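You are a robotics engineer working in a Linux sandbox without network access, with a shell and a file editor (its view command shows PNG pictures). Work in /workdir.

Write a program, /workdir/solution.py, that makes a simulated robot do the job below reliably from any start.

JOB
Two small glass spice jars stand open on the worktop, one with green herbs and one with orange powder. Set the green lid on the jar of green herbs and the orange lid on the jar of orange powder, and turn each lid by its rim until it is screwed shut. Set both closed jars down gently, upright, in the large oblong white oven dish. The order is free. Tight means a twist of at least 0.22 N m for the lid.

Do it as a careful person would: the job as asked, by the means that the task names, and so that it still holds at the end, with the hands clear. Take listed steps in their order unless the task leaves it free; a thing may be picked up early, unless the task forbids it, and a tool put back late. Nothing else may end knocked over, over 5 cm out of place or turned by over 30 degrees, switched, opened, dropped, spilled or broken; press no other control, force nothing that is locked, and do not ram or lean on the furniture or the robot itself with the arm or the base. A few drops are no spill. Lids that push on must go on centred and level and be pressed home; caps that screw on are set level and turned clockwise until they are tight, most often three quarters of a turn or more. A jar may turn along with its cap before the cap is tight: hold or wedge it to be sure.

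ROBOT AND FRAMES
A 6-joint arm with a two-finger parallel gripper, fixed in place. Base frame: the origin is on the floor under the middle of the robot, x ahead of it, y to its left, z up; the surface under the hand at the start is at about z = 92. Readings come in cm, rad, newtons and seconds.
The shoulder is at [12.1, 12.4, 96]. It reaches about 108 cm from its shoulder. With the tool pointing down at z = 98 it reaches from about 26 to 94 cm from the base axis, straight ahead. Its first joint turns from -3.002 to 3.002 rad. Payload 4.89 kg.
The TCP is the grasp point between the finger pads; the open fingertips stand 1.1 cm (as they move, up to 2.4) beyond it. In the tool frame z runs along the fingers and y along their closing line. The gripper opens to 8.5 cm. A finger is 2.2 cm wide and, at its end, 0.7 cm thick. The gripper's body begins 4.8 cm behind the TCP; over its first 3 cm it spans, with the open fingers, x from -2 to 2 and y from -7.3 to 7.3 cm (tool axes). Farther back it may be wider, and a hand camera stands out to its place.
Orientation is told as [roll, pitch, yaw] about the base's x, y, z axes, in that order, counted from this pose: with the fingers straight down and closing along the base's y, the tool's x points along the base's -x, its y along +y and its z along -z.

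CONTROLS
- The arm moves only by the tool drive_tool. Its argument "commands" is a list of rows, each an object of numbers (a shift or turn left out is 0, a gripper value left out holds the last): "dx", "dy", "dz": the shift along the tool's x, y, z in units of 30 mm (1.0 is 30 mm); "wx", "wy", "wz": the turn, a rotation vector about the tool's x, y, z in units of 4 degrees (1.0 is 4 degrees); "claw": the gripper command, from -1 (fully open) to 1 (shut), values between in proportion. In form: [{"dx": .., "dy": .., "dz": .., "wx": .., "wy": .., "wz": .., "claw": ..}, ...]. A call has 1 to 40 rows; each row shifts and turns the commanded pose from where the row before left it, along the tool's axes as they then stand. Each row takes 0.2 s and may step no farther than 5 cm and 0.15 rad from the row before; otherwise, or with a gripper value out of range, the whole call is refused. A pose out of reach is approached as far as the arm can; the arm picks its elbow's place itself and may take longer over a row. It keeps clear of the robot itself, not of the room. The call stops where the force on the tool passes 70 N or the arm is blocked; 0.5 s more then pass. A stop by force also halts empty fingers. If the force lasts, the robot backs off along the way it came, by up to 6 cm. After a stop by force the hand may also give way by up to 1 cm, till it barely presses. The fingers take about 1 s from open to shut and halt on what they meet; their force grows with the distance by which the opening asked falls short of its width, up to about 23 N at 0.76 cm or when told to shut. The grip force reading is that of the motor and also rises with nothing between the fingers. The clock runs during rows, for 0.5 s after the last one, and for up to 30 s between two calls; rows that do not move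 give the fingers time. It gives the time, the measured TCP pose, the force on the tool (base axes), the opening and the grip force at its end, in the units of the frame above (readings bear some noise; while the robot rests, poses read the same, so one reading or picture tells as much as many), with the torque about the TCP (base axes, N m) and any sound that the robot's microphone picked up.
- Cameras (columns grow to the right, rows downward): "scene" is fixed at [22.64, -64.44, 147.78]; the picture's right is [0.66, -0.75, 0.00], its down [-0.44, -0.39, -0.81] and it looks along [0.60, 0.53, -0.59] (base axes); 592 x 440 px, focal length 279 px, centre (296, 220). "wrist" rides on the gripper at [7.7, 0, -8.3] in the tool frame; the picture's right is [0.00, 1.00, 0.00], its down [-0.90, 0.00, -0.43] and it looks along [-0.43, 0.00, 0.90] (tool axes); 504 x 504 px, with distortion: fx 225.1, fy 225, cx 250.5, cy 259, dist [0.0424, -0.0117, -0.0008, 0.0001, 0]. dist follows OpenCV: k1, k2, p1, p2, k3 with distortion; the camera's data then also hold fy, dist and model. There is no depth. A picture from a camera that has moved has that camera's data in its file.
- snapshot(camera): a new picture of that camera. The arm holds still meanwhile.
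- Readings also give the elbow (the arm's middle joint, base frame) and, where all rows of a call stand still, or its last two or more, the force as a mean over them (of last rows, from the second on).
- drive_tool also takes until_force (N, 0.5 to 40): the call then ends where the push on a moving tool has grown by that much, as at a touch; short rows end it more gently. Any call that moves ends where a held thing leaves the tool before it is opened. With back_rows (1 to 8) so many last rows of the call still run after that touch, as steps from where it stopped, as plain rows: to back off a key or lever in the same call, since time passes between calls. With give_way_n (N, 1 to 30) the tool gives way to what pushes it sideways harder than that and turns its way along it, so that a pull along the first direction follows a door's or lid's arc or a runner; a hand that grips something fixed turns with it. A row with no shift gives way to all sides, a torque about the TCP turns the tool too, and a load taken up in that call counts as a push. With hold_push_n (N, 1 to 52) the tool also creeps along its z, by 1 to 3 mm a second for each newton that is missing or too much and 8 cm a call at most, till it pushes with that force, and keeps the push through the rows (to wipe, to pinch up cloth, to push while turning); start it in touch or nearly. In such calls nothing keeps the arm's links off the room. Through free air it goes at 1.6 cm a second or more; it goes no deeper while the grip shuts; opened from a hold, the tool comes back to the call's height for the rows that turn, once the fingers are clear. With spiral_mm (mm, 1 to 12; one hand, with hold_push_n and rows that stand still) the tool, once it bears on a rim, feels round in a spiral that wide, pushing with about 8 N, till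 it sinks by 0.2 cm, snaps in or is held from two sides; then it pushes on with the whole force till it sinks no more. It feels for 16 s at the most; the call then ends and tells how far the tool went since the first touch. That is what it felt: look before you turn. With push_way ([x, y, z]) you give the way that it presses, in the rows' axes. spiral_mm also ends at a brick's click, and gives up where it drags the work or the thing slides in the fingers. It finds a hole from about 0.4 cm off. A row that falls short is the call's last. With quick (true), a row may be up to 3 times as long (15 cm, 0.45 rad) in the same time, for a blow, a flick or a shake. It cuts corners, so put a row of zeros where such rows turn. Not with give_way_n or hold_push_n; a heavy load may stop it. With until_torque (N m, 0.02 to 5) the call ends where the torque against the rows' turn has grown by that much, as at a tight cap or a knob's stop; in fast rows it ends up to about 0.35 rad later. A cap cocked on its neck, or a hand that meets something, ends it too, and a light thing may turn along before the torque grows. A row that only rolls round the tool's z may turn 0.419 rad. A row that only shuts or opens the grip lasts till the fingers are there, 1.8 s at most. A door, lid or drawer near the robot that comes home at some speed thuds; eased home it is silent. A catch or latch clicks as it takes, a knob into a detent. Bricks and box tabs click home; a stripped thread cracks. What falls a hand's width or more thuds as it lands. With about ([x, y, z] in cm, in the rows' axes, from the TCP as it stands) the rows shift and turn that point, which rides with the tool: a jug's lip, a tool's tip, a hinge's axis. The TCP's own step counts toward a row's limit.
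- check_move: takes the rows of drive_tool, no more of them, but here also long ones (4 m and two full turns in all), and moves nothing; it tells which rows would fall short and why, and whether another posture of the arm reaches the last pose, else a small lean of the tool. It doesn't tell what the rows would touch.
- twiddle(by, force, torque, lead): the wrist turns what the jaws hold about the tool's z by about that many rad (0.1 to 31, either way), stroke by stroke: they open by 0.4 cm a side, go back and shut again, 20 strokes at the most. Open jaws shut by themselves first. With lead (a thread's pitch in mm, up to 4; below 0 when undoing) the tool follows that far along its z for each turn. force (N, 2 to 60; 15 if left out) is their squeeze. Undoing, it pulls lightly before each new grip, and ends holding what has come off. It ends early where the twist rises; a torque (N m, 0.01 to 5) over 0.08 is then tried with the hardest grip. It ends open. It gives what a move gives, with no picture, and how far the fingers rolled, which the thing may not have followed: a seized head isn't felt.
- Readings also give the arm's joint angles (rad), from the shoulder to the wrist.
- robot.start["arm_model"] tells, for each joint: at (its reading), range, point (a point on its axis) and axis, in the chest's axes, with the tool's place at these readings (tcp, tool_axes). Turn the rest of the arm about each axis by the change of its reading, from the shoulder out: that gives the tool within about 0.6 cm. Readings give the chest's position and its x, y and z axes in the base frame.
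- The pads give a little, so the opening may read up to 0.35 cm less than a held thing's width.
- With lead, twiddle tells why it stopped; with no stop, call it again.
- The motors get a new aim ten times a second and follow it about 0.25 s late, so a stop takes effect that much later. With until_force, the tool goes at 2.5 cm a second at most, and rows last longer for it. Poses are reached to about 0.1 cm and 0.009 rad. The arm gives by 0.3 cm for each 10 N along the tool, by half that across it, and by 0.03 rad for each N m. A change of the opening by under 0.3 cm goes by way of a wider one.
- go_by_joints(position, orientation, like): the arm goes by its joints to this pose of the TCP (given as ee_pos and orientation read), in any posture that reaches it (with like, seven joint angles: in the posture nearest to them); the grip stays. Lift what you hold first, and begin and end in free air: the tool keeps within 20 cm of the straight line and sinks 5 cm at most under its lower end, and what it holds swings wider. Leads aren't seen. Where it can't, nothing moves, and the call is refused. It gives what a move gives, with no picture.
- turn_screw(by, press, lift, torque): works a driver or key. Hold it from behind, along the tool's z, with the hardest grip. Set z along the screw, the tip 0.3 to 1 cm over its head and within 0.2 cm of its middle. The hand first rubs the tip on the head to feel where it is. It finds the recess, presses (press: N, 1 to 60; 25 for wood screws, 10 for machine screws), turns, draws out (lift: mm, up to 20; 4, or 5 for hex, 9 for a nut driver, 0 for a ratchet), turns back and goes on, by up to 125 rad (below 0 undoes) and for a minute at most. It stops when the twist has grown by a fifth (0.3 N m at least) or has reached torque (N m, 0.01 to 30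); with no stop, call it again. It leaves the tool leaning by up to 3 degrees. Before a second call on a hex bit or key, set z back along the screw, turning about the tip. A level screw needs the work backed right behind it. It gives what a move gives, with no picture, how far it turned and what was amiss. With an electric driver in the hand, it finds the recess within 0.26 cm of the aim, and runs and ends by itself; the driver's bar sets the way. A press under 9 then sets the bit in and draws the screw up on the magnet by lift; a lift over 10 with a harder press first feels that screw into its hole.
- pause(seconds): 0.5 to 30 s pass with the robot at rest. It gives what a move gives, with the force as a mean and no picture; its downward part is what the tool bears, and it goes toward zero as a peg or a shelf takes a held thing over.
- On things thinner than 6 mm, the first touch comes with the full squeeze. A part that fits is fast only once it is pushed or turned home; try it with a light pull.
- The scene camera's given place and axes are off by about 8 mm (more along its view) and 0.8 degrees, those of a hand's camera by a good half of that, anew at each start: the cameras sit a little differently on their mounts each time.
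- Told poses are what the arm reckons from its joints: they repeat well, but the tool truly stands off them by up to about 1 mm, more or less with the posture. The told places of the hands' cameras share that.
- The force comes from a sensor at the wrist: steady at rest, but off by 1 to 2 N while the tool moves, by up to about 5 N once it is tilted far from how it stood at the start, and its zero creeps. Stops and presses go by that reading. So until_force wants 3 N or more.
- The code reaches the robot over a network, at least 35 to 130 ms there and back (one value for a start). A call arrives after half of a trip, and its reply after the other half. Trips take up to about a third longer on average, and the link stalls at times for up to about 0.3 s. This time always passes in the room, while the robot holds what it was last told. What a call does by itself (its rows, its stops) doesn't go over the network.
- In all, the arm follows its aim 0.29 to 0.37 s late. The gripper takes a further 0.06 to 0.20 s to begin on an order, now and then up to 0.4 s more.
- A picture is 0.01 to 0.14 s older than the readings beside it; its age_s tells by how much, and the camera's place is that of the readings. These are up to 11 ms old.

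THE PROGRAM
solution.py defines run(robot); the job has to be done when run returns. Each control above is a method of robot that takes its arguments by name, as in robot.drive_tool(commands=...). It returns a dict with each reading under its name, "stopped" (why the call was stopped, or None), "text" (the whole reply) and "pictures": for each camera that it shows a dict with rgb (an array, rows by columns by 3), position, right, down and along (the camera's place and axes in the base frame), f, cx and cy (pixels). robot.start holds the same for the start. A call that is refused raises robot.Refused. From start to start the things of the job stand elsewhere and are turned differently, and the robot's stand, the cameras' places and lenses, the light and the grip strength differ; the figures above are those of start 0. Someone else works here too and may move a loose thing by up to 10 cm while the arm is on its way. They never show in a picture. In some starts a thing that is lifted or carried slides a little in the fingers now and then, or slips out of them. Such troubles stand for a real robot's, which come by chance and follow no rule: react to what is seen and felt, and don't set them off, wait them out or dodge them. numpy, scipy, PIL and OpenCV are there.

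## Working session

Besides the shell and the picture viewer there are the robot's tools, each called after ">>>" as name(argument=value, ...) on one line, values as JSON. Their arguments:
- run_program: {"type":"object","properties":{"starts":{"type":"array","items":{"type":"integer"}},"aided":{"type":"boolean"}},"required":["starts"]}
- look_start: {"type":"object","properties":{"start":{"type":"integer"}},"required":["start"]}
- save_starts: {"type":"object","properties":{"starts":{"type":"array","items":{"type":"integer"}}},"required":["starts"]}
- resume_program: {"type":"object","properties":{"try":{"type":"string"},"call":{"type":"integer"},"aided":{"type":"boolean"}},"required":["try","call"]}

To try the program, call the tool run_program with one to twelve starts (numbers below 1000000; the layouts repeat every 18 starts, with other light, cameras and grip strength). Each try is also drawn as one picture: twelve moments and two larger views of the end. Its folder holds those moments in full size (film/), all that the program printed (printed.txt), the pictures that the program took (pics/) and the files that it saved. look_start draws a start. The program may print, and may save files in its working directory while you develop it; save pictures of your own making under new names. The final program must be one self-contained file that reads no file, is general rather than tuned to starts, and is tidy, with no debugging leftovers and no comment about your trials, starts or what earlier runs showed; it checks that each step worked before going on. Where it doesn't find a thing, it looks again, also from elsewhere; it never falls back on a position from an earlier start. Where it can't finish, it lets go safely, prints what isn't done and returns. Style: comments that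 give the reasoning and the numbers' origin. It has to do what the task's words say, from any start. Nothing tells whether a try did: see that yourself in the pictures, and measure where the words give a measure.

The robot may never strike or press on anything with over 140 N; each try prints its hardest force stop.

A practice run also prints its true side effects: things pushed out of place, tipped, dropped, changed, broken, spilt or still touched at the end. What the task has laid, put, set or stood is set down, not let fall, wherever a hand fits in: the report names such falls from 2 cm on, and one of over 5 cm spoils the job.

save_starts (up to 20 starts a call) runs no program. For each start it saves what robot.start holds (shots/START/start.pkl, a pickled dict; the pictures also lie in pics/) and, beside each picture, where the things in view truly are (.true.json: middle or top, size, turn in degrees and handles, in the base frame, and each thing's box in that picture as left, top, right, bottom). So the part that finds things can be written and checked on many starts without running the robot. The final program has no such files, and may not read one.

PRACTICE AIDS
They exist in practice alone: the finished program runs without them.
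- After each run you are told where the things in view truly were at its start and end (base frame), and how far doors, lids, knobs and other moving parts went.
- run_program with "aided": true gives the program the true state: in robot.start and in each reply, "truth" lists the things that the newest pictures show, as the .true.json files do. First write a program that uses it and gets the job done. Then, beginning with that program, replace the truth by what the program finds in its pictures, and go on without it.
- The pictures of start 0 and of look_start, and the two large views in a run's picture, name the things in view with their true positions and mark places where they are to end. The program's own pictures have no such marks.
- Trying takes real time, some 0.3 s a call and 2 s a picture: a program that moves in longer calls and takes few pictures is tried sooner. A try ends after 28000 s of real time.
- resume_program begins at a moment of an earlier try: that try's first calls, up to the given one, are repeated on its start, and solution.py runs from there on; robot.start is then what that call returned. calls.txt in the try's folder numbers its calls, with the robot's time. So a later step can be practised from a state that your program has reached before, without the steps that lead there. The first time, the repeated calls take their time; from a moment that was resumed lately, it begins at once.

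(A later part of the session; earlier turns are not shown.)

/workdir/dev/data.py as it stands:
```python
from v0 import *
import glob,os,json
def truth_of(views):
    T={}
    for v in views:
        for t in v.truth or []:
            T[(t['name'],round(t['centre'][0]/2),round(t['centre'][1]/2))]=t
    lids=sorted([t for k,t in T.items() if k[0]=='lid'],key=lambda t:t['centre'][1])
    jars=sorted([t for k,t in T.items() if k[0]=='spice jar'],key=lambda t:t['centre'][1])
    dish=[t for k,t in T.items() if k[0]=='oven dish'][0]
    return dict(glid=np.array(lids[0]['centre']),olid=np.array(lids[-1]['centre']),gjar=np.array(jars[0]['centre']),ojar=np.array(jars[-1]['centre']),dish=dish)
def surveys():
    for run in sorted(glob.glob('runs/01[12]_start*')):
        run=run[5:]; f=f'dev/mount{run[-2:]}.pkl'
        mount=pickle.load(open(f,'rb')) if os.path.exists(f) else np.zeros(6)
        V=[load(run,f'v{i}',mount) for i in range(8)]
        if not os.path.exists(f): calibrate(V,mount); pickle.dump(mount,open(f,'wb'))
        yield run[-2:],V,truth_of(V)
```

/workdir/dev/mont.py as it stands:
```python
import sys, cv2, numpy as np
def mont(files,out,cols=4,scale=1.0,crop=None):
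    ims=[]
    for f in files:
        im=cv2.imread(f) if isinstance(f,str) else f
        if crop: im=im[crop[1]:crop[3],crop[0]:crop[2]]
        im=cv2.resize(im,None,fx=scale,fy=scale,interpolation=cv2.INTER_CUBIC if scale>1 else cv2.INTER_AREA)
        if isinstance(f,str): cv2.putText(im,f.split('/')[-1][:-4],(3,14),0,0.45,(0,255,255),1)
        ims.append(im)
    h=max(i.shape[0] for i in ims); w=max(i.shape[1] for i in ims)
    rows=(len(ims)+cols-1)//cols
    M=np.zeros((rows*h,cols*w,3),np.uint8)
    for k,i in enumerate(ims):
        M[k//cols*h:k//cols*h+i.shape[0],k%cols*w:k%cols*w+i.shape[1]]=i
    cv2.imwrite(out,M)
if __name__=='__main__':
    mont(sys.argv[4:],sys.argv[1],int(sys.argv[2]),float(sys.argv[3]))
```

```bash
cd /workdir && cut -c1-230 runs/014_start36/log.txt | head -170
```

```text
 > survey 
  #1 11 t 2.9 69.29 9.6 126.09 o -0.002 0.001 -1.248 F -0.2 -0.1 -0.9 M 0.0 -0.04 0.01 op 8.53 0.1 j6 1.189 
  #2 1 t 3.8 69.23 9.52 123.97 o -0.002 0.001 -1.248 F 1.0 -0.2 -0.2 M 0.03 0.13 0.0 op 8.53 0.1 j6 1.185 
  #3 snap 1
  #4 6 t 5.9 72.6 -13.61 124.08 o 0.003 0.003 -1.601 F 0.2 -0.2 -0.4 M 0.01 0.04 0.0 op 8.53 0.1 j6 1.199 
  #5 snap 2
  #6 7 t 8.2 58.73 -36.03 124.18 o 0.004 0.004 -2.002 F 0.8 -0.1 -0.1 M 0.0 0.11 0.0 op 8.53 0.0 j6 1.19 
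  #7 snap 3
  #8 13 t 11.7 65.52 -28.73 124.1 o -0.009 0.0 -0.445 F 0.5 -0.5 -0.5 M 0.07 0.05 -0.01 op 8.53 0.1 j6 -0.204 
  #9 snap 4
  #10 9 t 14.3 43.07 -51.98 124.11 o 0.0 -0.007 0.443 F 0.5 -0.6 -0.5 M 0.07 0.09 0.0 op 8.53 0.1 j6 -1.609 
  #11 snap 5
  #12 6 t 16.6 62.17 -38.32 123.91 o 0.005 0.003 0.803 F 0.0 -0.3 -0.2 M 0.02 0.01 0.0 op 8.53 0.1 j6 -1.599 
  #13 snap 6
  #14 6 t 18.7 67.98 -15.86 123.96 o -0.002 0.009 1.145 F 0.4 0.1 -0.4 M -0.01 0.05 0.01 op 8.53 0.1 j6 -1.604 
  #15 snap 7
  = find_dish [V1,V2,V3] -> Dish([ 64.28 -43.5 ] 146.7)
 > cap <jar of orange powder [74.8 -2.4 97. ] ax[0. 0. 1.]>
  > set_upright <jar of orange powder [74.8 -2.4 97. ] ax[0. 0. 1.]>
  > set_upright <orange lid [75.57  6.44 92.9 ] ax[0. 0. 1.]>
  = workable [74.8 -2.4 97. ] <jar of orange powder [74.8 -2.4 97. ] ax[0. 0. 1.]> -> True
  > pick <orange lid [75.57  6.44 92.9 ] ax[0. 0. 1.]>
   #16 1 t 23.7 67.98 -15.86 123.96 o -0.002 0.005 1.145 F 0.1 -0.5 -0.3 M 0.06 0.01 0.0 op 6.32 0.2 j6 -1.604 
   = plan_grasp <orange lid [75.57  6.44 92.9 ] ax[0. 0. 1.]> -> P([75.57  6.44 94.46] y-1.10 l0.00)
   > find <orange lid [75.57  6.44 92.9 ] ax[0. 0. 1.]> -1.10
    #17 19 t 28.5 79.09 -0.22 124.03 o 0.001 0.003 -1.096 F 0.0 -0.5 -0.7 M 0.08 -0.02 0.02 op 6.32 0.0 j6 0.908 
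    #18 5 t 30.2 79.07 -0.36 107.21 o 0.001 0.005 -1.096 F 0.5 -0.4 0.0 M 0.06 0.06 -0.01 op 6.32 0.2 j6 0.906 
    #19 snap 8
      rim [0.5544618,4.0]
     = fit_lid [V8] orange lid [75.65  6.44 92.9 ] [0. 0. 1.] [1,1,0.00] -> [[75.74  6.29 92.9 ],[ 0. -0.  1.],0.73]
    = pinpoint V8 <orange lid [75.57  6.44 92.9 ] ax[0. 0. 1.]> -> [[75.74  6.29 92.9 ],True]
   = plan_grasp <orange lid [75.74  6.29 92.9 ] ax[0. 0. 1.]> -> P([75.74  6.29 94.46] y-1.10 l0.00)
   #20 2 t 32.5 75.82 6.26 107.16 o -0.002 -0.005 -1.103 F 0.0 -0.9 -0.3 M 0.13 -0.01 0.01 op 6.32 0.1 j6 1.002  ('l', 75.7, 6.4, 92.9, -45.0, 0)
   #21 20 until_f=6.00 t 38.1 75.83 6.37 97.31 o 0.005 -0.002 -1.103 F 0.0 -0.7 0.2 M 0.11 -0.01 -0.01 op 6.32 0.1 j6 1.002  ('l', 75.7, 6.4, 92.9, -45.0, 0)
   #22 snap 9
     rim [0.0,0.0]
    = fit_lid [V9] orange lid [75.66  6.32 92.9 ] [0. 0. 1.] [1,1,0.00] -> [[75.69  6.4  92.9 ],[0. 0. 1.],2.11]
   = pinpoint V9 <orange lid [75.74  6.29 92.9 ] ax[0. 0. 1.]> -> [[75.66  6.32 92.9 ],False]
   #23 6 until_f=6.00 t 40.2 75.7 6.27 94.49 o -0.002 -0.005 -1.103 F 0.4 -0.5 0.0 M 0.08 0.05 0.01 op 6.32 0.0 j6 1.002  ('l', 75.7, 6.4, 92.9, -45.0, 0)
   #24 1 t 41.8 75.7 6.26 94.46 o -0.004 -0.002 -1.103 F 0.5 -0.6 0.1 M 0.09 0.06 0.0 op 3.88 21.5 j6 1.002  ('l', 75.7, 6.4, 92.9, -45.0, 0)
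   #25 3 t 43.1 75.75 6.32 96.47 o 0.004 0.004 -1.095 F 0.2 -0.8 -0.8 M 0.11 0.02 0.01 op 3.88 21.7 j6 0.991  ('l', 75.7, 6.5, 94.9, -44.0, 0)
  > seat <jar of orange powder [74.8 -2.4 97. ] ax[0. 0. 1.]>
   > find <jar of orange powder [74.8 -2.4 97. ] ax[0. 0. 1.]> 2.37
    #26 5 t 44.8 75.78 6.33 107.28 o -0.005 0.004 -1.095 F 0.2 -0.3 -0.3 M 0.03 0.02 -0.02 op 3.88 21.6 j6 0.993  ('l', 75.7, 6.4, 105.7, -44.0, 0)
    #27 29 t 51.4 69.27 2.89 107.23 o -0.005 0.0 2.369 F 0.3 -0.2 -0.6 M 0.03 0.05 -0.01 op 3.88 21.8 j6 -2.538  ('l', 69.4, 2.8, 105.7, 154.0, 1)
    #28 snap 10
      rim [0.0,0.0]
    = fit_lid [V10] orange lid [ 69.28   2.88 105.67] [0. 0. 1.] [0.30,0.30,0.00] -> [[ 69.64   2.88 105.67],[-0.  0.  1.],3.47]
    = fit_lid [V10] orange lid [ 69.28   2.88 105.67] [0. 0. 1.] [0.02,0.02,1] -> [[ 69.28   3.16 104.8 ],[ 0. -0.  1.],0.56]
    = pinpoint V10 <jar of orange powder [74.8 -2.4 97. ] ax[0. 0. 1.]> -> [[75.07 -2.32 98.5 ],True]
   = workable [75.07 -2.32 97.  ] <jar of orange powder [75.07 -2.32 97.  ] ax[0. 0. 1.]> -> True
   #29 1 t 52.5 69.34 2.89 108.18 o 0.004 0.002 2.368 F 0.5 -0.9 -0.8 M 0.11 0.06 -0.01 op 3.88 22.1 j6 -2.534  ('l', 69.5, 2.8, 106.6, 154.0, 0)
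   #30 4 t 54.1 75.0 -2.59 108.28 o 0.004 0.0 2.368 F 0.1 -0.5 -0.5 M 0.07 0.01 0.0 op 3.88 21.5 j6 -2.599  ('s', 75.0, -2.4, 97.0, -159.0, 0) ('l', 75.2, -2.7, 106.7, 154.0, 0)
   #31 1 t 55.0 75.1 -2.65 107.19 o -0.005 0.0 2.377 F 0.0 0.0 -0.2 M -0.01 -0.02 0.01 op 3.88 22.4 j6 -2.613  ('s', 75.0, -2.4, 97.0, -159.0, 0) ('l', 75.3, -2.8, 105.6, 154.0, 1)
   #32 3 t 56.4 75.04 -2.54 105.98 o 0.003 0.002 2.369 F -0.4 -0.7 0.1 M 0.1 -0.06 0.0 op 3.88 21.9 j6 -2.599  ('s', 75.0, -2.4, 97.0, -159.0, 0) ('l', 75.2, -2.7, 104.4, 154.0, 0)
   #33 17 until_f=4.00 t 59.9 75.05 -2.51 104.49 o -0.005 0.0 2.369 F 0.2 -0.5 0.0 M 0.07 0.01 0.0 op 3.88 21.7 j6 -2.602 stopped in row 14: the force on the tool changed by as much  stopped in row 14: the force on the tool change
  > run_down <jar of orange powder [75.07 -2.32 97.  ] ax[0. 0. 1.]>
   #34 1 t 60.8 75.05 -2.51 104.48 o 0.003 0.001 2.369 F 0.2 -0.8 0.3 M 0.11 0.02 0.01 op 3.88 21.4 j6 -2.599  ('s', 75.0, -2.4, 97.0, -159.0, 0) ('l', 75.2, -2.7, 102.9, 154.0, 0)
   #35 1 t 62.1 75.06 -2.51 104.48 o 0.003 0.001 2.369 F 0.4 -0.3 0.6 M 0.04 0.03 0.0 op 5.52 0.1 j6 -2.599  ('s', 75.0, -2.4, 97.0, -159.0, 0) ('l', 75.6, -2.9, 102.2, 159.0, 39)
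   #36 1 t 63.1 75.07 -2.26 103.8 o -0.002 0.0 2.377 F 0.7 0.2 0.1 M -0.01 0.09 -0.01 op 5.52 0.1 j6 -2.606  ('s', 75.0, -2.4, 97.0, -159.0, 0) ('l', 75.6, -2.9, 102.2, 159.0, 39)
   #37 1 t 65.0 75.06 -2.27 103.8 o -0.005 -0.002 2.377 F -0.1 -0.4 -0.1 M 0.04 0.0 -0.01 op 3.97 21.5 j6 -2.606  ('s', 75.0, -2.4, 97.0, -159.0, 0) ('l', 75.7, -2.9, 102.2, 159.0, 39)
   #38 4 hold_pu=20.00 t 66.5 75.07 -2.34 103.61 o -0.007 0.009 2.377 F -1.2 -1.2 18.4 M -0.05 -0.05 0.0 op 3.97 21.5 j6 -2.606  ('s', 75.0, -2.4, 97.0, -159.0, 0) ('l', 75.8, -2.9, 102.0, 160.0, 41)
   #39 22 hold_pu=20.00 until_t=0.10 t 67.7 75.12 -2.28 103.68 o -0.009 0.01 2.182 F 0.4 -0.6 2.0 M -0.02 0.05 -0.05 op 3.97 21.1 j6 -2.41 stopped in row 3: the torque grew by the amount asked; the c stopped in row 3: the torque g
   #40 1 t 68.6 75.14 -2.29 103.68 o 0.002 0.005 2.187 F 0.2 -0.1 2.0 M -0.02 -0.04 -0.01 op 3.97 21.9 j6 -2.412  ('s', 75.0, -2.3, 97.0, -167.0, 0) ('l', 75.7, -3.0, 102.1, 150.0, 43)
   #41 1 t 69.9 75.15 -2.32 103.58 o 0.002 0.005 2.187 F 0.0 -0.4 -0.2 M 0.05 0.0 0.0 op 5.55 0.2 j6 -2.412  ('s', 75.0, -2.3, 97.0, -167.0, 0) ('l', 75.7, -3.0, 102.1, 150.0, 42)
   #42 2 t 71.1 75.11 -2.11 103.69 o 0.002 0.005 2.366 F 0.3 -0.5 -0.2 M 0.06 0.05 0.0 op 5.55 0.0 j6 -2.592  ('s', 75.0, -2.3, 97.0, -167.0, 0) ('l', 75.7, -3.0, 102.1, 150.0, 42)
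   #43 1 t 73.4 75.09 -2.14 103.7 o 0.002 0.005 2.366 F 0.3 -0.4 0.1 M 0.03 0.06 -0.01 op 3.91 21.6 j6 -2.592  ('s', 75.1, -2.2, 97.0, -167.0, 1) ('l', 75.8, -2.9, 102.2, 149.0, 42)
   #44 4 hold_pu=20.00 t 75.0 75.05 -2.24 103.56 o -0.002 0.014 2.366 F -2.2 0.5 18.8 M -0.1 0.0 0.0 op 3.91 21.1 j6 -2.592  ('s', 75.1, -2.3, 97.0, -167.0, 1) ('l', 75.8, -3.0, 102.0, 149.0, 42)
   #45 22 hold_pu=20.00 until_t=0.10 t 76.2 75.27 -2.17 103.62 o -0.009 0.016 2.028 F 0.5 -1.2 1.9 M -0.01 0.03 -0.01 op 3.91 21.8 j6 -2.251 stopped in row 3: the torque grew by the amount asked; the c stopped in row 3: the torque
  > twist 0.26
   #46 4 hold_pu=26.16 t 77.8 75.3 -2.22 103.51 o -0.018 0.024 2.035 F -2.2 -0.2 24.1 M -0.03 0.0 0.02 op 3.91 21.7 j6 -2.26  ('s', 75.4, -2.2, 97.0, 176.0, 0) ('l', 75.8, -3.1, 102.0, 131.0, 42)
   #47 10 hold_pu=26.16 until_t=0.26 t 82.1 75.38 -2.3 102.95 o -0.028 0.019 1.517 F -0.5 -2.7 24.3 M -0.13 0.08 0.1 op 3.91 21.2 j6 -1.738  ('s', 75.5, -2.1, 97.0, 166.0, 0) ('l', 75.4, -3.4, 101.9, 109.0, 49)
  < twist False
  #48 1 t 83.1 75.38 -2.35 102.91 o -0.005 0.014 1.513 F 2.1 -3.0 22.5 M -0.07 -0.13 0.09 op 3.88 21.3 j6 -1.737  ('s', 75.5, -2.1, 97.0, 166.0, 0) ('l', 75.4, -3.4, 101.9, 109.0, 50)
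  #49 1 t 85.4 75.37 -2.37 102.97 o -0.004 0.012 1.512 F 0.1 -0.5 0.0 M 0.07 -0.01 -0.01 op 6.29 0.1 j6 -1.735  ('s', 75.5, -2.1, 97.0, 165.0, 0)
  #50 1 t 86.4 75.34 -2.2 104.63 o 0.012 0.003 1.511 F 0.2 0.1 -1.2 M 0.0 0.02 -0.01 op 6.29 0.0 j6 -1.735  ('s', 75.5, -2.1, 97.0, 165.0, 0)
 > set_upright <jar of orange powder [75.06 -2.24 97.2 ] ax[0. 0. 1.]>
 > brace <jar of orange powder [75.06 -2.24 97.2 ] ax[0. 0. 1.]>
  = workable [ 72.34 -31.26  92.  ] <jar of orange powder [75.06 -2.24 97.2 ] ax[0. 0. 1.]> -> True
  = workable [ 56.23 -55.74  92.  ] <jar of orange powder [75.06 -2.24 97.2 ] ax[0. 0. 1.]> -> True
  = workable [ 74.01 -32.36  92.  ] <jar of orange powder [75.06 -2.24 97.2 ] ax[0. 0. 1.]> -> True
  = workable [ 57.9  -56.84  92.  ] <jar of orange powder [75.06 -2.24 97.2 ] ax[0. 0. 1.]> -> True
  = workable [ 70.67 -30.16  92.  ] <jar of orange powder [75.06 -2.24 97.2 ] ax[0. 0. 1.]> -> True
  = workable [ 54.56 -54.64  92.  ] <jar of orange powder [75.06 -2.24 97.2 ] ax[0. 0. 1.]> -> True
  = workable [ 75.68 -33.46  92.  ] <jar of orange powder [75.06 -2.24 97.2 ] ax[0. 0. 1.]> -> True
  = workable [ 59.57 -57.93  92.  ] <jar of orange powder [75.06 -2.24 97.2 ] ax[0. 0. 1.]> -> True
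  = workable [ 69.   -29.06  92.  ] <jar of orange powder [75.06 -2.24 97.2 ] ax[0. 0. 1.]> -> True
  = workable [ 52.89 -53.54  92.  ] <jar of orange powder [75.06 -2.24 97.2 ] ax[0. 0. 1.]> -> True
  = workable [ 78.19 -35.11  92.  ] <jar of orange powder [75.06 -2.24 97.2 ] ax[0. 0. 1.]> -> True
  = workable [ 62.08 -59.58  92.  ] <jar of orange powder [75.06 -2.24 97.2 ] ax[0. 0. 1.]> -> True
  = workable [ 66.49 -27.41  92.  ] <jar of orange powder [75.06 -2.24 97.2 ] ax[0. 0. 1.]> -> True
  = workable [ 50.38 -51.89  92.  ] <jar of orange powder [75.06 -2.24 97.2 ] ax[0. 0. 1.]> -> True
  > pick <jar of orange powder [75.06 -2.24 97.2 ] ax[0. 0. 1.]>
   #51 1 t 87.6 75.35 -2.19 104.63 o 0.018 0.01 1.512 F 0.3 -0.2 -0.8 M 0.03 0.04 0.0 op 6.67 0.0 j6 -1.733  ('s', 75.5, -2.1, 97.0, 165.0, 0)
   = plan_grasp <jar of orange powder [75.06 -2.24 97.2 ] ax[0. 0. 1.]> -> P([75.06 -2.24 99.1 ] y1.57 l0.00)
   > find <jar of orange powder [75.06 -2.24 97.2 ] ax[0. 0. 1.]> 1.57
    #52 1 t 88.5 75.33 -2.21 107.23 o -0.003 0.01 1.511 F 0.2 -0.4 -1.1 M 0.06 0.02 0.0 op 6.67 0.0 j6 -1.735  ('s', 75.5, -2.1, 97.0, 165.0, 0)
    #53 2 t 89.7 74.82 5.5 107.21 o -0.002 0.002 1.574 F 0.2 -0.7 -0.5 M 0.12 0.0 0.0 op 6.67 0.0 j6 -1.688 
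    #54 snap 11
      rim [0.0,0.0]
    = pinpoint V11 <jar of orange powder [75.06 -2.24 97.2 ] ax[0. 0. 1.]> -> [None,False]
    > search <jar of orange powder [75.06 -2.24 97.2 ] ax[0. 0. 1.]>
     #55 3 t 91.2 74.88 5.49 117.95 o 0.0 -0.003 1.573 F 0.0 -0.7 -0.7 M 0.11 0.0 -0.01 op 6.67 0.1 j6 -1.691 
     #56 3 t 92.8 75.01 -2.24 118.04 o 0.002 0.0 1.873 F 0.0 0.0 -0.2 M -0.01 0.01 -0.01 op 6.67 0.1 j6 -2.1  ('s', 75.5, -2.1, 97.0, 165.0, 0)
     #57 snap 12
       rim [0.0,0.0]
     #58 18 t 97.3 75.03 -2.27 118.04 o -0.002 -0.002 -0.225 F 0.5 0.0 -0.6 M -0.02 0.06 -0.01 op 6.67 0.1 j6 -0.003  ('s', 75.5, -2.1, 97.0, 165.0, 0)
     #59 snap 13
       rim [0.5550574,3.4375]
     #60 18 t 101.8 75.0 -2.28 118.02 o -0.005 -0.002 -2.323 F 0.2 -0.7 -0.5 M 0.1 0.02 -0.01 op 6.67 0.0 j6 2.094  ('s', 75.5, -2.1, 97.0, 165.0, 0)
     #61 snap 14
       rim [0.620524,33.26758]
     > locate [V12,V13,V14] <jar of orange powder [75.06 -2.24 97.2 ] ax[0. 0. 1.]>
      = fit_lid [V12,V13,V14] orange lid [ 76.29 -25.93  96.36] [0. 0. 1.] 1.00 0.50 -> [[ 76.39 -29.6   92.49],[ 0.08 -0.17  0.98],0.40]
     < locate False
     #62 2 t 103.2 75.01 -2.28 123.98 o 0.005 -0.002 -2.321 F 0.2 -0.3 -1.3 M 0.05 0.04 -0.01 op 6.67 0.1 j6 2.094  ('s', 75.5, -2.1, 97.0, 165.0, 0)
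     #63 9 t 105.9 69.33 9.59 124.03 o -0.002 0.0 -1.253 F 0.3 -0.8 -0.6 M 0.13 0.02 0.0 op 6.67 0.0 j6 1.192 
     #64 snap 15
       rim [0.4611242,18.070312]
     #65 6 t 108.1 72.62 -13.54 123.89 o 0.0 0.008 -1.596 F -0.4 -0.2 -1.0 M 0.04 -0.08 -0.02 op 6.67 0.0 j6 1.194 
     #66 snap 16
       rim [0.6563627,74.0]
     #67 7 t 110.4 58.67 -36.1 124.09 o 0.003 0.003 -2.007 F -0.4 -0.2 -0.8 M 0.0 -0.05 -0.01 op 6.67 0.1 j6 1.194 
     #68 snap 17
       rim [0.89676833,81.0]
     #69 13 t 113.9 65.52 -28.62 123.99 o -0.009 0.0 -0.447 F 0.0 -0.6 0.2 M 0.07 -0.01 -0.01 op 6.67 0.1 j6 -0.204 
     #70 snap 18
       rim [0.9211946,68.25]
     #71 9 t 116.6 43.06 -52.03 123.94 o 0.003 -0.011 0.447 F 0.1 0.1 -0.4 M -0.02 0.03 0.01 op 6.67 0.2 j6 -1.614 
     #72 snap 19
       rim [0.68556523,62.322266]
     #73 6 t 118.8 62.19 -38.31 123.8 o 0.002 0.007 0.799 F -1.4 -0.6 -0.3 M 0.06 -0.2 -0.01 op 6.67 0.1 j6 -1.593 
     #74 snap 20
       rim [0.9259536,84.0]
     #75 6 t 120.9 68.0 -15.86 124.0 o 0.002 0.002 1.154 F -0.2 -1.0 -0.2 M 0.15 -0.06 0.0 op 6.67 0.1 j6 -1.614 
     #76 snap 21
       rim [0.98125064,29.0]
     #77 9 t 123.8 65.25 18.33 124.01 o -0.002 0.002 1.698 F 0.2 -1.0 -1.0 M 0.15 0.01 -0.01 op 6.67 0.0 j6 -1.614 
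     #78 snap 22
       rim [0.0,0.0]
     #79 7 t 126.1 48.03 35.42 124.01 o -0.002 0.0 1.4 F 0.5 -1.0 -0.6 M 0.14 0.06 0.0 op 6.67 0.1 j6 -0.946 
     #80 snap 23
       rim [0.0,0.0]
     #81 12 t 129.4 48.05 -0.04 123.9 o 0.006 -0.002 0.0 F -0.1 0.1 -0.5 M -0.03 0.0 0.01 op 6.67 0.1 j6 -0.33 
     #82 snap 24
       rim [0.7588447,41.96875]
     #83 9 t 132.1 35.28 -30.13 124.21 o 0.0 0.0 -0.801 F 0.5 0.0 -0.8 M -0.01 0.08 0.0 op 6.67 0.2 j6 -0.325 
     #84 snap 25
       rim [0.81309927,66.0]
     #85 11 t 135.3 15.89 -57.2 124.35 o -0.002 -0.002 -2.095 F 0.0 -0.7 -0.5 M 0.07 0.03 0.01 op 6.67 0.1 j6 0.463 
     #86 snap 26
       rim [0.0,0.0]
     #87 7 t 137.7 39.64 -52.21 124.28 o 0.0 -0.005 -2.407 F -0.9 -0.4 -0.3 M 0.05 -0.13 -0.01 op 6.67 0.1 j6 1.192 
     #88 1 t 138.7 39.42 -52.22 124.01 o -0.002 0.005 -2.398 F 0.1 -0.5 -0.1 M 0.07 0.0 0.0 op 6.67 0.1 j6 1.176 
     #89 snap 27
       rim [0.9613447,37.5]
     #90 11 t 142.8 73.32 -27.97 123.91 o 0.004 -0.002 -2.668 F 0.2 -0.6 -0.4 M 0.08 0.02 0.0 op 6.67 0.0 j6 2.091 
     #91 2 t 144.0 76.1 -29.22 117.96 o 0.002 -0.003 -2.668 F 0.2 -0.3 0.1 M 0.03 0.02 0.01 op 6.67 0.0 j6 2.096  ('l', 76.3, -29.4, 92.9, 121.0, 0)
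     #92 snap 28
       rim [0.62240684,74.75]
     #93 18 t 148.4 76.1 -29.26 118.03 o 0.007 0.004 -0.574 F -0.1 -0.7 -0.3 M 0.1 -0.02 -0.01 op 6.67 0.0 j6 -0.002  ('l', 76.3, -29.4, 92.9, 121.0, 0)
     #94 snap 29
       rim [0.8368671,50.313477]
     #95 18 t 152.9 76.12 -29.26 117.99 o 0.0 0.002 1.531 F 0.1 -0.3 -0.2 M 0.05 0.0 -0.01 op 6.67 0.0 j6 -2.103  ('l', 76.3, -29.4, 92.9, 121.0, 0)
     #96 snap 30
       rim [0.92358416,38.0]
     > locate [V28,V29,V30] <jar of orange powder [ 76.12 -29.23  93.24] ax[0. 0. 1.]>
      = fit_lid [V28,V29,V30] orange lid [ 76.36 -29.35  93.88] [0. 0. 1.] 1.00 0.50 -> [[ 76.38 -29.35  92.25],[0. 0. 1.],0.48]
     < locate False
 PRINT Giving up on the jar of orange powder: the jar of orange powder was not found.
```

View /workdir/runs/014_start36/film.png

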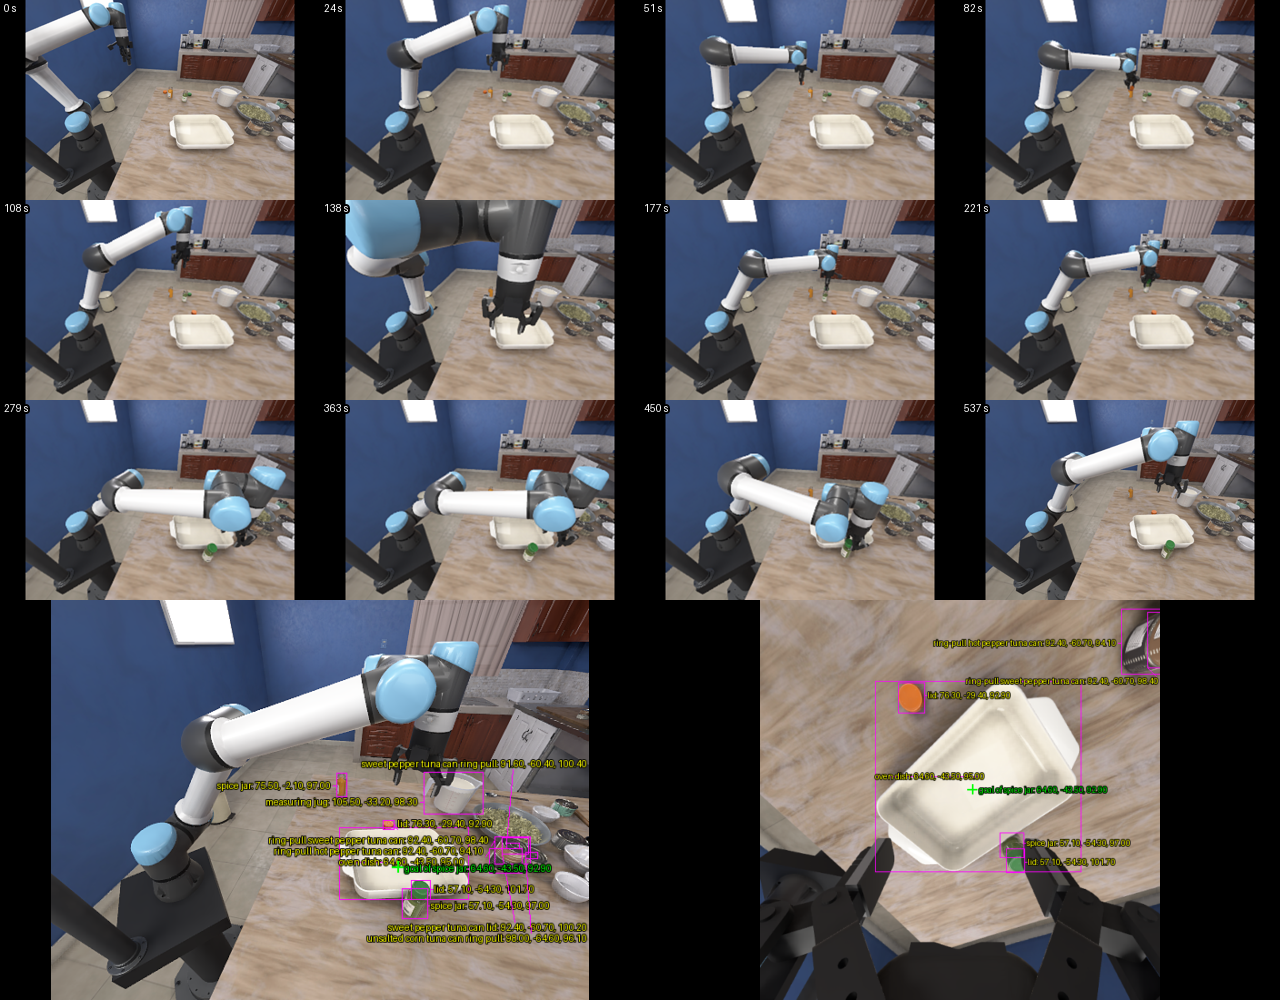

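```bash
cd /workdir && cat dev/t2.py | head -30; cat dev/pk2m.py; cut -c1-200 runs/014_start36/log.txt | sed -n 171,290p | grep -v workable
```

```text
import sys,time,glob,pickle,numpy as np,cv2
sys.path.insert(0,'.'); sys.path.insert(0,'dev')
from src import *
from mont import mont
from data import truth_of
np.set_printoptions(precision=2,suppress=True,linewidth=200)
def ld(f,mount):
    d=pickle.load(open(f,'rb')); v=View(d['pictures']['wrist'],mount); v.truth=d['truth']; v.rgb=d['pictures']['wrist']['rgb']; v.tool=d.get('pose'); return v
if __name__=='__main__':
  out=[]
  for run in sorted(glob.glob('runs/01[12]_start*')):
    mount=np.zeros(6); V=[ld(f'{run}/snap_v{i}.pkl',mount) for i in range(8)]; T=truth_of(V); t=time.time()
    calibrate(V,mount); t1=time.time()-t; bare,seen=bare_worktop(V); [v.balance(CELLS[bare]) for v in V]
    things=[Lid('orange'),Lid('green')]; things+=[Jar('orange powder',things[0]),Jar('green herbs',things[1])]; s=''
    for th,k in zip(things,('olid','glid','ojar','gjar')):
        z=TABLE+th.height/2+th.mark; p=vote(V,th.tint,MAP[300,300],75,[z]); 
        th.centre=at_height(p,TABLE+th.height/2) if p is not None else T[k]; s+=f" {k} {None if p is None else (p-T[k])[:2]}"
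    d=find_dish(V); 
    print(run[-2:],'dish',(d.centre-T['dish']['centre'])[:2],round((np.degrees(d.angle)-T['dish']['yaw']+90)%180-90,1),round(rim_contrast(V,d)[0],2),round(t1,1),round(time.time()-t,1))
    [v.hide(th.points()) for v in V for th in things+[d]]; bare,seen=bare_worktop(V); cl,room=clutter_and_room(bare,seen)
    O=np.array([v.sample(v.rgb,MAP) for v in V]).astype(float); O[O.max(-1)<60]=np.nan
    im=np.nan_to_num(np.nanmedian(O,0)).astype(np.uint8)[:,:,::-1].copy()
    big=np.kron(bare,np.ones((4,4)))[:601,:601]>0; im[~big]=im[~big]*0.6
    for P,c in ((room,(0,255,0)),(cl,(0,0,255))):
        ij=np.round((P[:,:2]-MAP[0,0,:2])/MAP_CELL).astype(int); im[ij[:,0],ij[:,1]]=c;  im[ij[:,0]-1,ij[:,1]]=c
    out.append(im[::-1,::-1][:500,120:])
  mont(out,'dev/o.png',6,0.66)
import sys,pickle,cv2
sys.path.insert(0,'dev')
from mont import mont
ims=[]
for f in sys.argv[3:]:
    d=pickle.load(open(f,'rb')); p=list(d['pictures'].values())[0]
    im=p['rgb'][:,:,::-1].copy(); cv2.putText(im,f.split('runs/')[-1][:-4],(3,14),0,0.45,(0,255,255),1); ims.append(im)
mont(ims,'dev/o.png',int(sys.argv[1]),float(sys.argv[2]))
 > cap <jar of green herbs [ 81.09 -14.26  97.  ] ax[0. 0. 1.]>
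  > set_upright <jar of green herbs [ 81.09 -14.26  97.  ] ax[0. 0. 1.]>
  > set_upright <green lid [91.86 -9.94 92.9 ] ax[0. 0. 1.]>
  > pick <green lid [91.86 -9.94 92.9 ] ax[0. 0. 1.]>
   #97 1 t 154.8 76.12 -29.26 117.99 o 0.0 0.002 1.529 F 0.1 -0.3 -0.6 M 0.05 0.0 -0.02 op 6.29 0.1 j6 -2.101  ('l', 76.3, -29.4, 92.9, 121.0, 0)
   = plan_grasp <green lid [91.86 -9.94 92.9 ] ax[0. 0. 1.]> -> P([91.86 -9.94 94.46] y1.53 l0.00)
   > find <green lid [91.86 -9.94 92.9 ] ax[0. 0. 1.]> 1.53
    #98 7 t 157.3 83.52 -2.65 117.93 o 0.002 0.004 1.928 F -0.5 -0.8 -0.5 M 0.12 -0.1 0.0 op 6.29 0.1 j6 -2.135 
    #99 4 t 158.8 88.97 -2.82 107.25 o -0.002 -0.005 1.929 F 0.4 -0.9 0.3 M 0.12 0.04 0.0 op 6.29 0.1 j6 -2.126 
    #100 snap 31
      rim [0.0,0.0]
     = fit_lid [V31] green lid [91.9 -9.9 92.9] [0. 0. 1.] [1,1,0.00] -> [[91.95 -9.82 92.9 ],[0. 0. 1.],0.61]
    = pinpoint V31 <green lid [91.86 -9.94 92.9 ] ax[0. 0. 1.]> -> [[91.95 -9.82 92.9 ],True]
   = plan_grasp <green lid [91.95 -9.82 92.9 ] ax[0. 0. 1.]> -> P([91.95 -9.82 94.46] y1.73 l0.00)
   #101 2 t 160.2 89.22 -9.49 107.29 o 0.0 0.0 1.733 F 0.5 0.2 -0.6 M -0.05 0.06 0.0 op 6.29 0.0 j6 -2.007  ('l', 91.9, -9.9, 92.9, -45.0, 0)
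   #102 21 until_f=6.00 t 165.2 92.07 -9.96 97.19 o 0.002 0.002 1.735 F -0.2 -0.4 0.1 M 0.06 -0.04 0.0 op 6.29 0.1 j6 -2.005  ('l', 91.9, -9.9, 92.9, -45.0, 0)
   #103 snap 32
     rim [0.0,0.0]
    = fit_lid [V32] green lid [91.97 -9.77 92.9 ] [0. 0. 1.] [1,1,0.00] -> [[91.88 -9.9  92.9 ],[0. 0. 1.],1.31]
   = pinpoint V32 <green lid [91.95 -9.82 92.9 ] ax[0. 0. 1.]> -> [[91.88 -9.9  92.9 ],True]
   #104 6 until_f=6.00 t 167.3 92.0 -9.79 94.51 o 0.002 0.002 1.735 F -0.4 -0.6 -0.2 M 0.08 -0.07 0.01 op 6.29 0.1 j6 -2.002  ('l', 91.9, -9.9, 92.9, -45.0, 0)
   #105 1 t 169.4 92.0 -9.79 94.52 o 0.002 0.002 1.735 F -0.4 -0.5 -0.3 M 0.06 -0.07 0.01 op 3.91 22.0 j6 -2.002  ('l', 92.0, -9.9, 92.9, -46.0, 0)
   #106 2 t 170.6 91.85 -9.81 96.39 o -0.004 -0.003 1.728 F -0.5 -0.4 -1.1 M 0.07 -0.08 -0.01 op 3.91 21.4 j6 -1.998  ('l', 91.9, -9.9, 94.8, -46.0, 1)
  > seat <jar of green herbs [ 81.09 -14.26  97.  ] ax[0. 0. 1.]>
   > find <jar of green herbs [ 81.09 -14.26  97.  ] ax[0. 0. 1.]> 2.24
    #107 5 t 172.3 89.11 -9.56 107.15 o -0.004 -0.003 1.728 F -0.4 -0.4 -0.1 M 0.07 -0.06 -0.01 op 3.91 21.7 j6 -2.004  ('l', 89.2, -9.6, 105.5, -46.0, 1)
    #108 6 t 174.2 76.23 -8.33 107.27 o 0.004 0.002 2.235 F -0.3 -0.7 -0.7 M 0.1 -0.06 0.0 op 3.91 21.8 j6 -2.545  ('l', 76.3, -8.4, 105.7, -17.0, 0)
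    #109 snap 33
      rim [0.0,0.0]
    = fit_lid [V33] green lid [ 76.24  -8.34 105.65] [-0.  0.  1.] [0.30,0.30,0.00] -> [[ 76.34  -8.34 105.65],[-0.  0.  1.],3.90]
    = fit_lid [V33] green lid [ 76.24  -8.34 105.65] [-0.  0.  1.] [0.02,0.02,1] -> [[ 76.18  -8.06 104.96],[-0.  0.  1.],0.38]
    = pinpoint V33 <jar of green herbs [ 81.09 -14.26  97.  ] ax[0. 0. 1.]> -> [[ 81.53 -13.96  98.5 ],True]
   #110 4 t 176.0 81.55 -14.25 107.26 o 0.004 0.0 2.234 F -0.5 0.0 -0.6 M 0.0 -0.08 0.01 op 3.91 21.9 j6 -2.595  ('s', 81.4, -14.1, 97.0, -74.0, 0) ('l', 81.6, -14.3, 105.6, -17.0, 0)
   #111 3 t 177.3 81.53 -14.24 105.9 o -0.006 -0.002 2.243 F -0.2 -0.6 -0.2 M 0.08 -0.05 0.02 op 3.91 22.0 j6 -2.606  ('s', 81.4, -14.1, 97.0, -74.0, 0) ('l', 81.6, -14.3, 104.3, -16.0, 0)
   #112 17 until_f=4.00 t 180.5 81.6 -14.27 104.53 o 0.004 0.0 2.243 F 0.1 -0.4 0.2 M 0.06 -0.02 0.01 op 3.91 21.5 j6 -2.604 stopped in row 13: the force on the tool changed by as much  stopped in row
  > run_down <jar of green herbs [ 81.53 -13.96  97.  ] ax[0. 0. 1.]>
   #113 1 t 181.4 81.6 -14.27 104.54 o -0.003 -0.002 2.236 F 0.7 -0.7 -0.1 M 0.11 0.08 0.01 op 3.91 21.9 j6 -2.599  ('s', 81.4, -14.1, 97.0, -74.0, 0) ('l', 81.7, -14.3, 102.9, -17.0, 0)
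   #114 1 t 182.8 81.6 -14.27 104.55 o -0.005 -0.002 2.234 F 0.6 -0.7 -0.3 M 0.1 0.08 0.0 op 5.52 0.1 j6 -2.599  ('s', 81.4, -14.1, 97.0, -74.0, 0) ('l', 81.9, -14.6, 102.3, -12.0, 35)
   #115 1 t 183.7 81.54 -14.0 103.88 o 0.005 0.0 2.243 F 0.1 -0.5 -0.4 M 0.08 0.01 0.01 op 5.52 0.1 j6 -2.601  ('s', 81.4, -14.1, 97.0, -74.0, 0) ('l', 81.9, -14.6, 102.3, -12.0, 35)
   #116 1 t 185.8 81.54 -14.0 103.89 o 0.005 0.0 2.243 F 0.0 -0.9 -0.5 M 0.11 0.02 0.01 op 3.91 21.7 j6 -2.601  ('s', 81.4, -14.0, 97.0, -74.0, 1) ('l', 82.0, -14.5, 102.3, -12.0, 35)
   #117 4 hold_pu=20.00 t 187.4 81.49 -14.07 103.68 o 0.007 0.009 2.243 F -2.7 -2.4 19.1 M 0.04 0.14 -0.02 op 3.91 22.0 j6 -2.599  ('s', 81.4, -14.1, 97.0, -74.0, 0) ('l', 81.9, -14.6, 102.1, -11.0, 3
   #118 22 hold_pu=20.00 until_t=0.10 t 188.3 81.54 -14.08 103.72 o 0.005 0.009 2.192 F 0.0 -0.7 1.5 M 0.07 0.1 -0.02 op 3.91 21.7 j6 -2.55 stopped in row 2: the torque grew by the amount asked; the c
   #119 1 t 189.3 81.54 -14.07 103.72 o 0.003 0.008 2.197 F -0.2 -0.5 2.2 M 0.11 0.07 -0.01 op 3.91 22.1 j6 -2.555  ('s', 81.4, -14.0, 97.0, -75.0, 1) ('l', 82.0, -14.6, 102.1, -12.0, 38)
   #120 1 t 190.6 81.56 -14.08 103.62 o 0.003 0.008 2.197 F -0.4 -0.4 0.0 M 0.08 -0.06 -0.01 op 5.55 0.1 j6 -2.555  ('s', 81.4, -14.0, 97.0, -75.0, 0) ('l', 81.9, -14.6, 102.2, -10.0, 36)
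   #121 1 t 191.5 81.56 -13.98 103.74 o -0.003 -0.004 2.243 F 0.0 -0.4 -0.9 M 0.06 -0.01 0.01 op 5.52 0.0 j6 -2.602  ('s', 81.4, -14.0, 97.0, -75.0, 0) ('l', 81.9, -14.6, 102.2, -10.0, 36)
   #122 1 t 193.7 81.56 -13.99 103.75 o -0.003 -0.004 2.243 F -0.1 -0.5 -1.4 M 0.04 0.01 0.0 op 3.88 21.6 j6 -2.602  ('s', 81.4, -13.9, 97.0, -75.0, 1) ('l', 82.0, -14.5, 102.2, -11.0, 37)
   #123 4 hold_pu=20.00 t 195.2 81.49 -14.03 103.58 o 0.0 0.005 2.245 F -3.3 -0.9 18.5 M 0.02 0.26 0.03 op 3.88 22.0 j6 -2.602  ('s', 81.4, -14.0, 97.0, -75.0, 0) ('l', 81.9, -14.6, 102.1, -11.0, 37)
   #124 22 hold_pu=20.00 until_t=0.10 t 196.5 81.57 -14.0 103.64 o -0.009 0.005 1.904 F 0.1 -0.7 2.3 M 0.05 0.02 -0.01 op 3.88 22.2 j6 -2.264 stopped in row 3: the torque grew by the amount asked; the
  > twist 0.26
   #125 4 hold_pu=26.64 t 198.0 81.6 -13.99 103.54 o -0.014 0.012 1.908 F -2.0 -1.2 25.2 M 0.02 0.14 0.05 op 3.88 21.4 j6 -2.265  ('s', 81.6, -13.9, 97.0, -94.0, 0) ('l', 81.9, -14.6, 102.0, -29.0, 38
   #126 10 hold_pu=26.64 until_t=0.26 t 201.5 81.69 -14.15 103.39 o -0.024 0.009 1.386 F -0.3 -2.8 27.6 M -0.18 0.05 0.17 op 3.97 21.6 j6 -1.744  ('s', 81.7, -14.0, 97.0, -118.0, 0) ('l', 81.6, -14.8,
  < twist False
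  #127 1 t 202.5 81.72 -14.14 103.38 o -0.005 0.014 1.382 F 0.8 -3.0 23.9 M -0.14 -0.13 0.16 op 3.91 22.4 j6 -1.738  ('s', 81.7, -14.0, 97.0, -120.0, 0) ('l', 81.6, -14.8, 102.0, -59.0, 40)
  #128 1 t 204.7 81.71 -14.24 103.35 o -0.004 0.016 1.384 F 0.3 -0.3 -0.5 M 0.04 0.03 0.0 op 6.32 0.1 j6 -1.738  ('s', 81.8, -14.0, 97.0, -121.0, 0) ('l', 81.7, -14.7, 102.2, -60.0, 37)
  #129 1 t 205.7 81.67 -14.07 104.48 o 0.017 -0.003 1.376 F 0.0 -0.4 -1.5 M 0.05 0.0 -0.01 op 6.32 0.1 j6 -1.733  ('s', 81.8, -14.0, 97.0, -121.0, 0) ('l', 81.7, -14.7, 102.2, -60.0, 37)
 > set_upright <jar of green herbs [ 81.55 -14.    97.2 ] ax[0. 0. 1.]>
 > brace <jar of green herbs [ 81.55 -14.    97.2 ] ax[0. 0. 1.]>
  > pick <jar of green herbs [ 81.55 -14.    97.2 ] ax[0. 0. 1.]>
   #130 1 t 207.3 81.66 -14.07 104.49 o 0.017 -0.003 1.376 F -0.2 -0.2 -0.8 M 0.04 -0.03 -0.01 op 6.73 0.0 j6 -1.733  ('s', 81.8, -14.0, 97.0, -121.0, 0) ('l', 81.7, -14.7, 102.2, -60.0, 37)
   = plan_grasp <jar of green herbs [ 81.55 -14.    97.2 ] ax[0. 0. 1.]> -> P([ 81.55 -14.    99.1 ] y1.44 l0.00)
   > find <jar of green herbs [ 81.55 -14.    97.2 ] ax[0. 0. 1.]> 1.44
    #131 1 t 208.3 81.63 -14.07 107.14 o 0.009 0.0 1.375 F -0.1 -0.5 -0.4 M 0.07 -0.03 0.0 op 6.73 0.0 j6 -1.733  ('s', 81.8, -14.0, 97.0, -121.0, 0) ('l', 81.7, -14.7, 102.2, -60.0, 37)
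    #132 2 t 209.6 82.28 -6.25 107.24 o -0.005 0.0 1.447 F 0.1 -0.6 -0.8 M 0.07 -0.01 -0.01 op 6.73 0.1 j6 -1.705 
    #133 snap 34
      rim [0.0,0.0]
     = fit_lid [V34] green lid [ 81.81 -14.6  101.5 ] [0. 0. 1.] [1,1,0.00] -> [[ 81.85 -14.54 101.5 ],[-0.  0.  1.],1.28]
    = pinpoint V34 <jar of green herbs [ 81.55 -14.    97.2 ] ax[0. 0. 1.]> -> [[ 81.85 -14.54 101.5 ],True]
   = plan_grasp <jar of green herbs [ 81.85 -14.54  97.2 ] ax[0. 0. 1.]> -> P([ 81.85 -14.54  99.1 ] y1.44 l0.00)
   #134 3 t 211.2 81.87 -14.58 107.31 o -0.005 -0.002 1.437 F 0.8 0.0 -0.6 M -0.02 0.1 0.0 op 6.73 0.1 j6 -1.801  ('s', 81.8, -14.0, 97.0, -121.0, 0) ('l', 81.7, -14.7, 102.2, -60.0, 37)
   #135 3 until_f=6.00 t 212.5 81.86 -14.57 105.8 o 0.002 -0.003 1.436 F 0.4 -0.2 0.4 M 0.03 0.05 0.0 op 6.73 0.0 j6 -1.801  ('s', 81.8, -14.0, 97.0, -121.0, 0) ('l', 81.7, -14.7, 102.2, -60.0, 37)
   #136 snap 35
     rim [0.0,0.0]
    = fit_lid [V35] green lid [ 81.89 -14.24 101.5 ] [0. 0. 1.] [1,1,0.00] -> [[ 81.88 -14.41 101.5 ],[ 0. -0.  1.],0.54]
   = pinpoint V35 <jar of green herbs [ 81.85 -14.54  97.2 ] ax[0. 0. 1.]> -> [[ 81.88 -14.41 101.5 ],True]
   #137 14 until_f=6.00 t 216.2 81.86 -14.57 99.21 o 0.0 0.005 1.437 F 0.1 -0.4 2.0 M 0.11 -0.03 0.0 op 6.73 0.0 j6 -1.799  ('s', 81.8, -14.0, 97.0, -121.0, 0) ('l', 81.7, -14.7, 102.2, -60.0, 37)
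   #138 1 t 218.4 81.81 -14.57 99.19 o 0.002 0.005 1.437 F -0.2 -0.3 2.5 M 0.07 -0.05 -0.01 op 4.56 20.5 j6 -1.799  ('s', 81.9, -14.0, 97.0, -120.0, 0) ('l', 81.8, -14.7, 102.1, -59.0, 36)
   #139 2 t 219.5 81.91 -14.51 100.94 o 0.0 -0.004 1.436 F -0.2 -0.4 -2.3 M 0.05 -0.03 -0.02 op 4.56 20.2 j6 -1.801  ('s', 82.0, -13.9, 98.8, -120.0, 0) ('l', 81.9, -14.7, 103.9, -59.0, 37)
  > put [[ 56.23 -55.74  92.  ]]
   = plan_put [[ 56.23 -55.74  92.  ]] -> P([ 56.22 -55.77  99.19] y1.18 l0.00)
   #140 3 t 221.1 81.9 -14.5 108.27 o 0.0 -0.004 1.436 F 0.3 -0.6 -1.9 M 0.08 0.03 0.0 op 4.56 20.5 j6 -1.801  ('s', 82.0, -13.9, 106.1, -120.0, 0) ('l', 81.9, -14.7, 111.2, -59.0, 37)
   #141 20 t 225.8 56.31 -55.88 108.32 o 0.002 0.003 1.19 F 0.4 0.1 -2.2 M -0.01 0.05 -0.01 op 4.56 20.5 j6 -2.206  ('s', 56.5, -55.4, 106.1, -135.0, 0) ('l', 56.3, -56.1, 111.3, -73.0, 36)
   #142 15 until_f=6.00 t 229.5 56.29 -55.79 101.1 o -0.005 0.005 1.182 F 0.2 -0.9 -1.4 M 0.12 0.03 0.0 op 4.56 20.7 j6 -2.197  ('s', 56.5, -55.3, 98.9, -135.0, 0) ('l', 56.2, -56.0, 104.1, -73.0, 36)
   #143 20 until_f=4.00 t 233.2 56.3 -55.74 99.2 o 0.002 0.003 1.182 F 0.0 -0.1 -0.5 M 0.03 -0.03 0.0 op 4.56 20.9 j6 -2.197 stopped in row 15: the force on the tool changed by as much  stopped in row
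   #144 7 until_f=4.00 t 234.6 56.27 -55.77 99.21 o 0.0 -0.005 1.19 F 0.0 -1.3 -0.1 M 0.15 0.02 0.0 op 4.56 21.2 j6 -2.208 stopped in row 4: the force on the tool changed by as much a stopped in row 4
   #145 1 t 235.9 56.27 -55.77 99.24 o 0.0 -0.005 1.19 F 0.5 -0.8 0.6 M 0.15 0.03 0.0 op 6.76 0.0 j6 -2.208  ('s', 56.5, -55.2, 97.0, -135.0, 0) ('l', 56.2, -56.0, 102.2, -73.0, 37)
   #146 5 t 237.6 56.22 -55.75 105.74 o 0.002 0.005 1.182 F -0.1 -0.7 -1.0 M 0.09 -0.02 0.0 op 6.76 0.2 j6 -2.196  ('s', 56.5, -55.2, 97.0, -135.0, 0) ('l', 56.2, -55.9, 102.2, -73.0, 37)
  > find <jar of green herbs [ 56.29 -55.72  97.2 ] ax[-0. -0.  1.]> -0.33
   #147 1 t 238.6 56.25 -55.74 107.24 o 0.002 0.005 1.182 F -0.1 -0.7 -0.7 M 0.1 -0.01 -0.01 op 6.76 0.1 j6 -2.197  ('s', 56.5, -55.2, 97.0, -135.0, 0) ('l', 56.2, -55.9, 102.2, -73.0, 37)
   #148 13 t 241.9 63.54 -57.96 107.28 o 0.007 -0.002 -0.332 F -0.3 -0.7 -0.7 M 0.1 -0.06 0.01 op 6.76 0.0 j6 -0.623 
   #149 snap 36
     rim [0.9407484,32.0]
    = fit_lid [V36] green lid [ 56.38 -55.72 101.5 ] [-0. -0.  1.] [1,1,0.00] -> [[ 56.37 -55.78 101.5 ],[-0.  0.  1.],1.42]
   = pinpoint V36 <jar of green herbs [ 56.29 -55.72  97.2 ] ax[-0. -0.  1.]> -> [[ 56.37 -55.78 101.5 ],True]
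  #150 1 t 243.3 63.52 -57.96 107.27 o 0.007 -0.002 -0.33 F -0.2 -0.1 -0.1 M 0.01 -0.03 -0.01 op 6.32 0.0 j6 -0.625 
  #151 2 t 244.4 56.41 -55.77 107.25 o 0.0 -0.002 -0.332 F -0.4 -0.6 -0.5 M 0.09 -0.06 0.0 op 6.32 0.1 j6 -0.684  ('s', 56.5, -55.2, 97.0, -135.0, 0) ('l', 56.2, -55.9, 102.2, -73.0, 37)
  #152 3 until_f=6.00 t 245.8 56.42 -55.77 105.89 o -0.001 0.0 -0.33 F 0.1 -0.7 -0.4 M 0.1 0.0 0.01 op 6.32 0.1 j6 -0.684  ('s', 56.5, -55.2, 97.0, -135.0, 0) ('l', 56.2, -55.9, 102.2, -73.0, 37)
  #153 6 until_f=6.00 t 247.7 56.32 -55.72 103.11 o -0.001 0.0 -0.33 F 0.1 -0.1 -0.4 M 0.02 0.0 0.0 op 6.35 0.0 j6 -0.684  ('s', 56.5, -55.2, 97.0, -135.0, 0) ('l', 56.2, -55.9, 102.2, -73.0, 37)
  #154 1 t 249.4 56.32 -55.84 103.32 o -0.014 0.0 -0.337 F -0.8 -1.6 3.5 M -0.18 0.12 -0.01 op 4.25 21.8 j6 -0.675  ('s', 56.4, -55.3, 97.1, -134.0, 2) ('l', 56.2, -55.9, 102.1, -75.0, 29)
 PRINT Trying again: the fingers closed to 4.2 cm, not 3.9.
 #155 1 t 251.2 56.32 -55.84 103.33 o -0.017 0.0 -0.337 F -0.1 -0.9 -0.9 M 0.13 -0.02 0.0 op 6.76 0.0 j6 -0.675  ('s', 56.5, -55.1, 97.0, -134.0, 0) ('l', 56.3, -55.5, 102.1, -76.0, 25)
 #156 1 t 252.1 56.28 -55.82 106.93 o 0.009 0.002 -0.337 F -0.3 -0.4 -0.3 M 0.07 -0.04 -0.01 op 6.73 0.1 j6 -0.682  ('s', 56.5, -55.1, 97.0, -134.0, 0) ('l', 56.3, -55.5, 102.1, -76.0, 25)
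 > set_upright <jar of green herbs [ 56.37 -55.78  97.2 ] ax[-0. -0.  1.]>
 > brace <jar of green herbs [ 56.37 -55.78  97.2 ] ax[-0. -0.  1.]>
```

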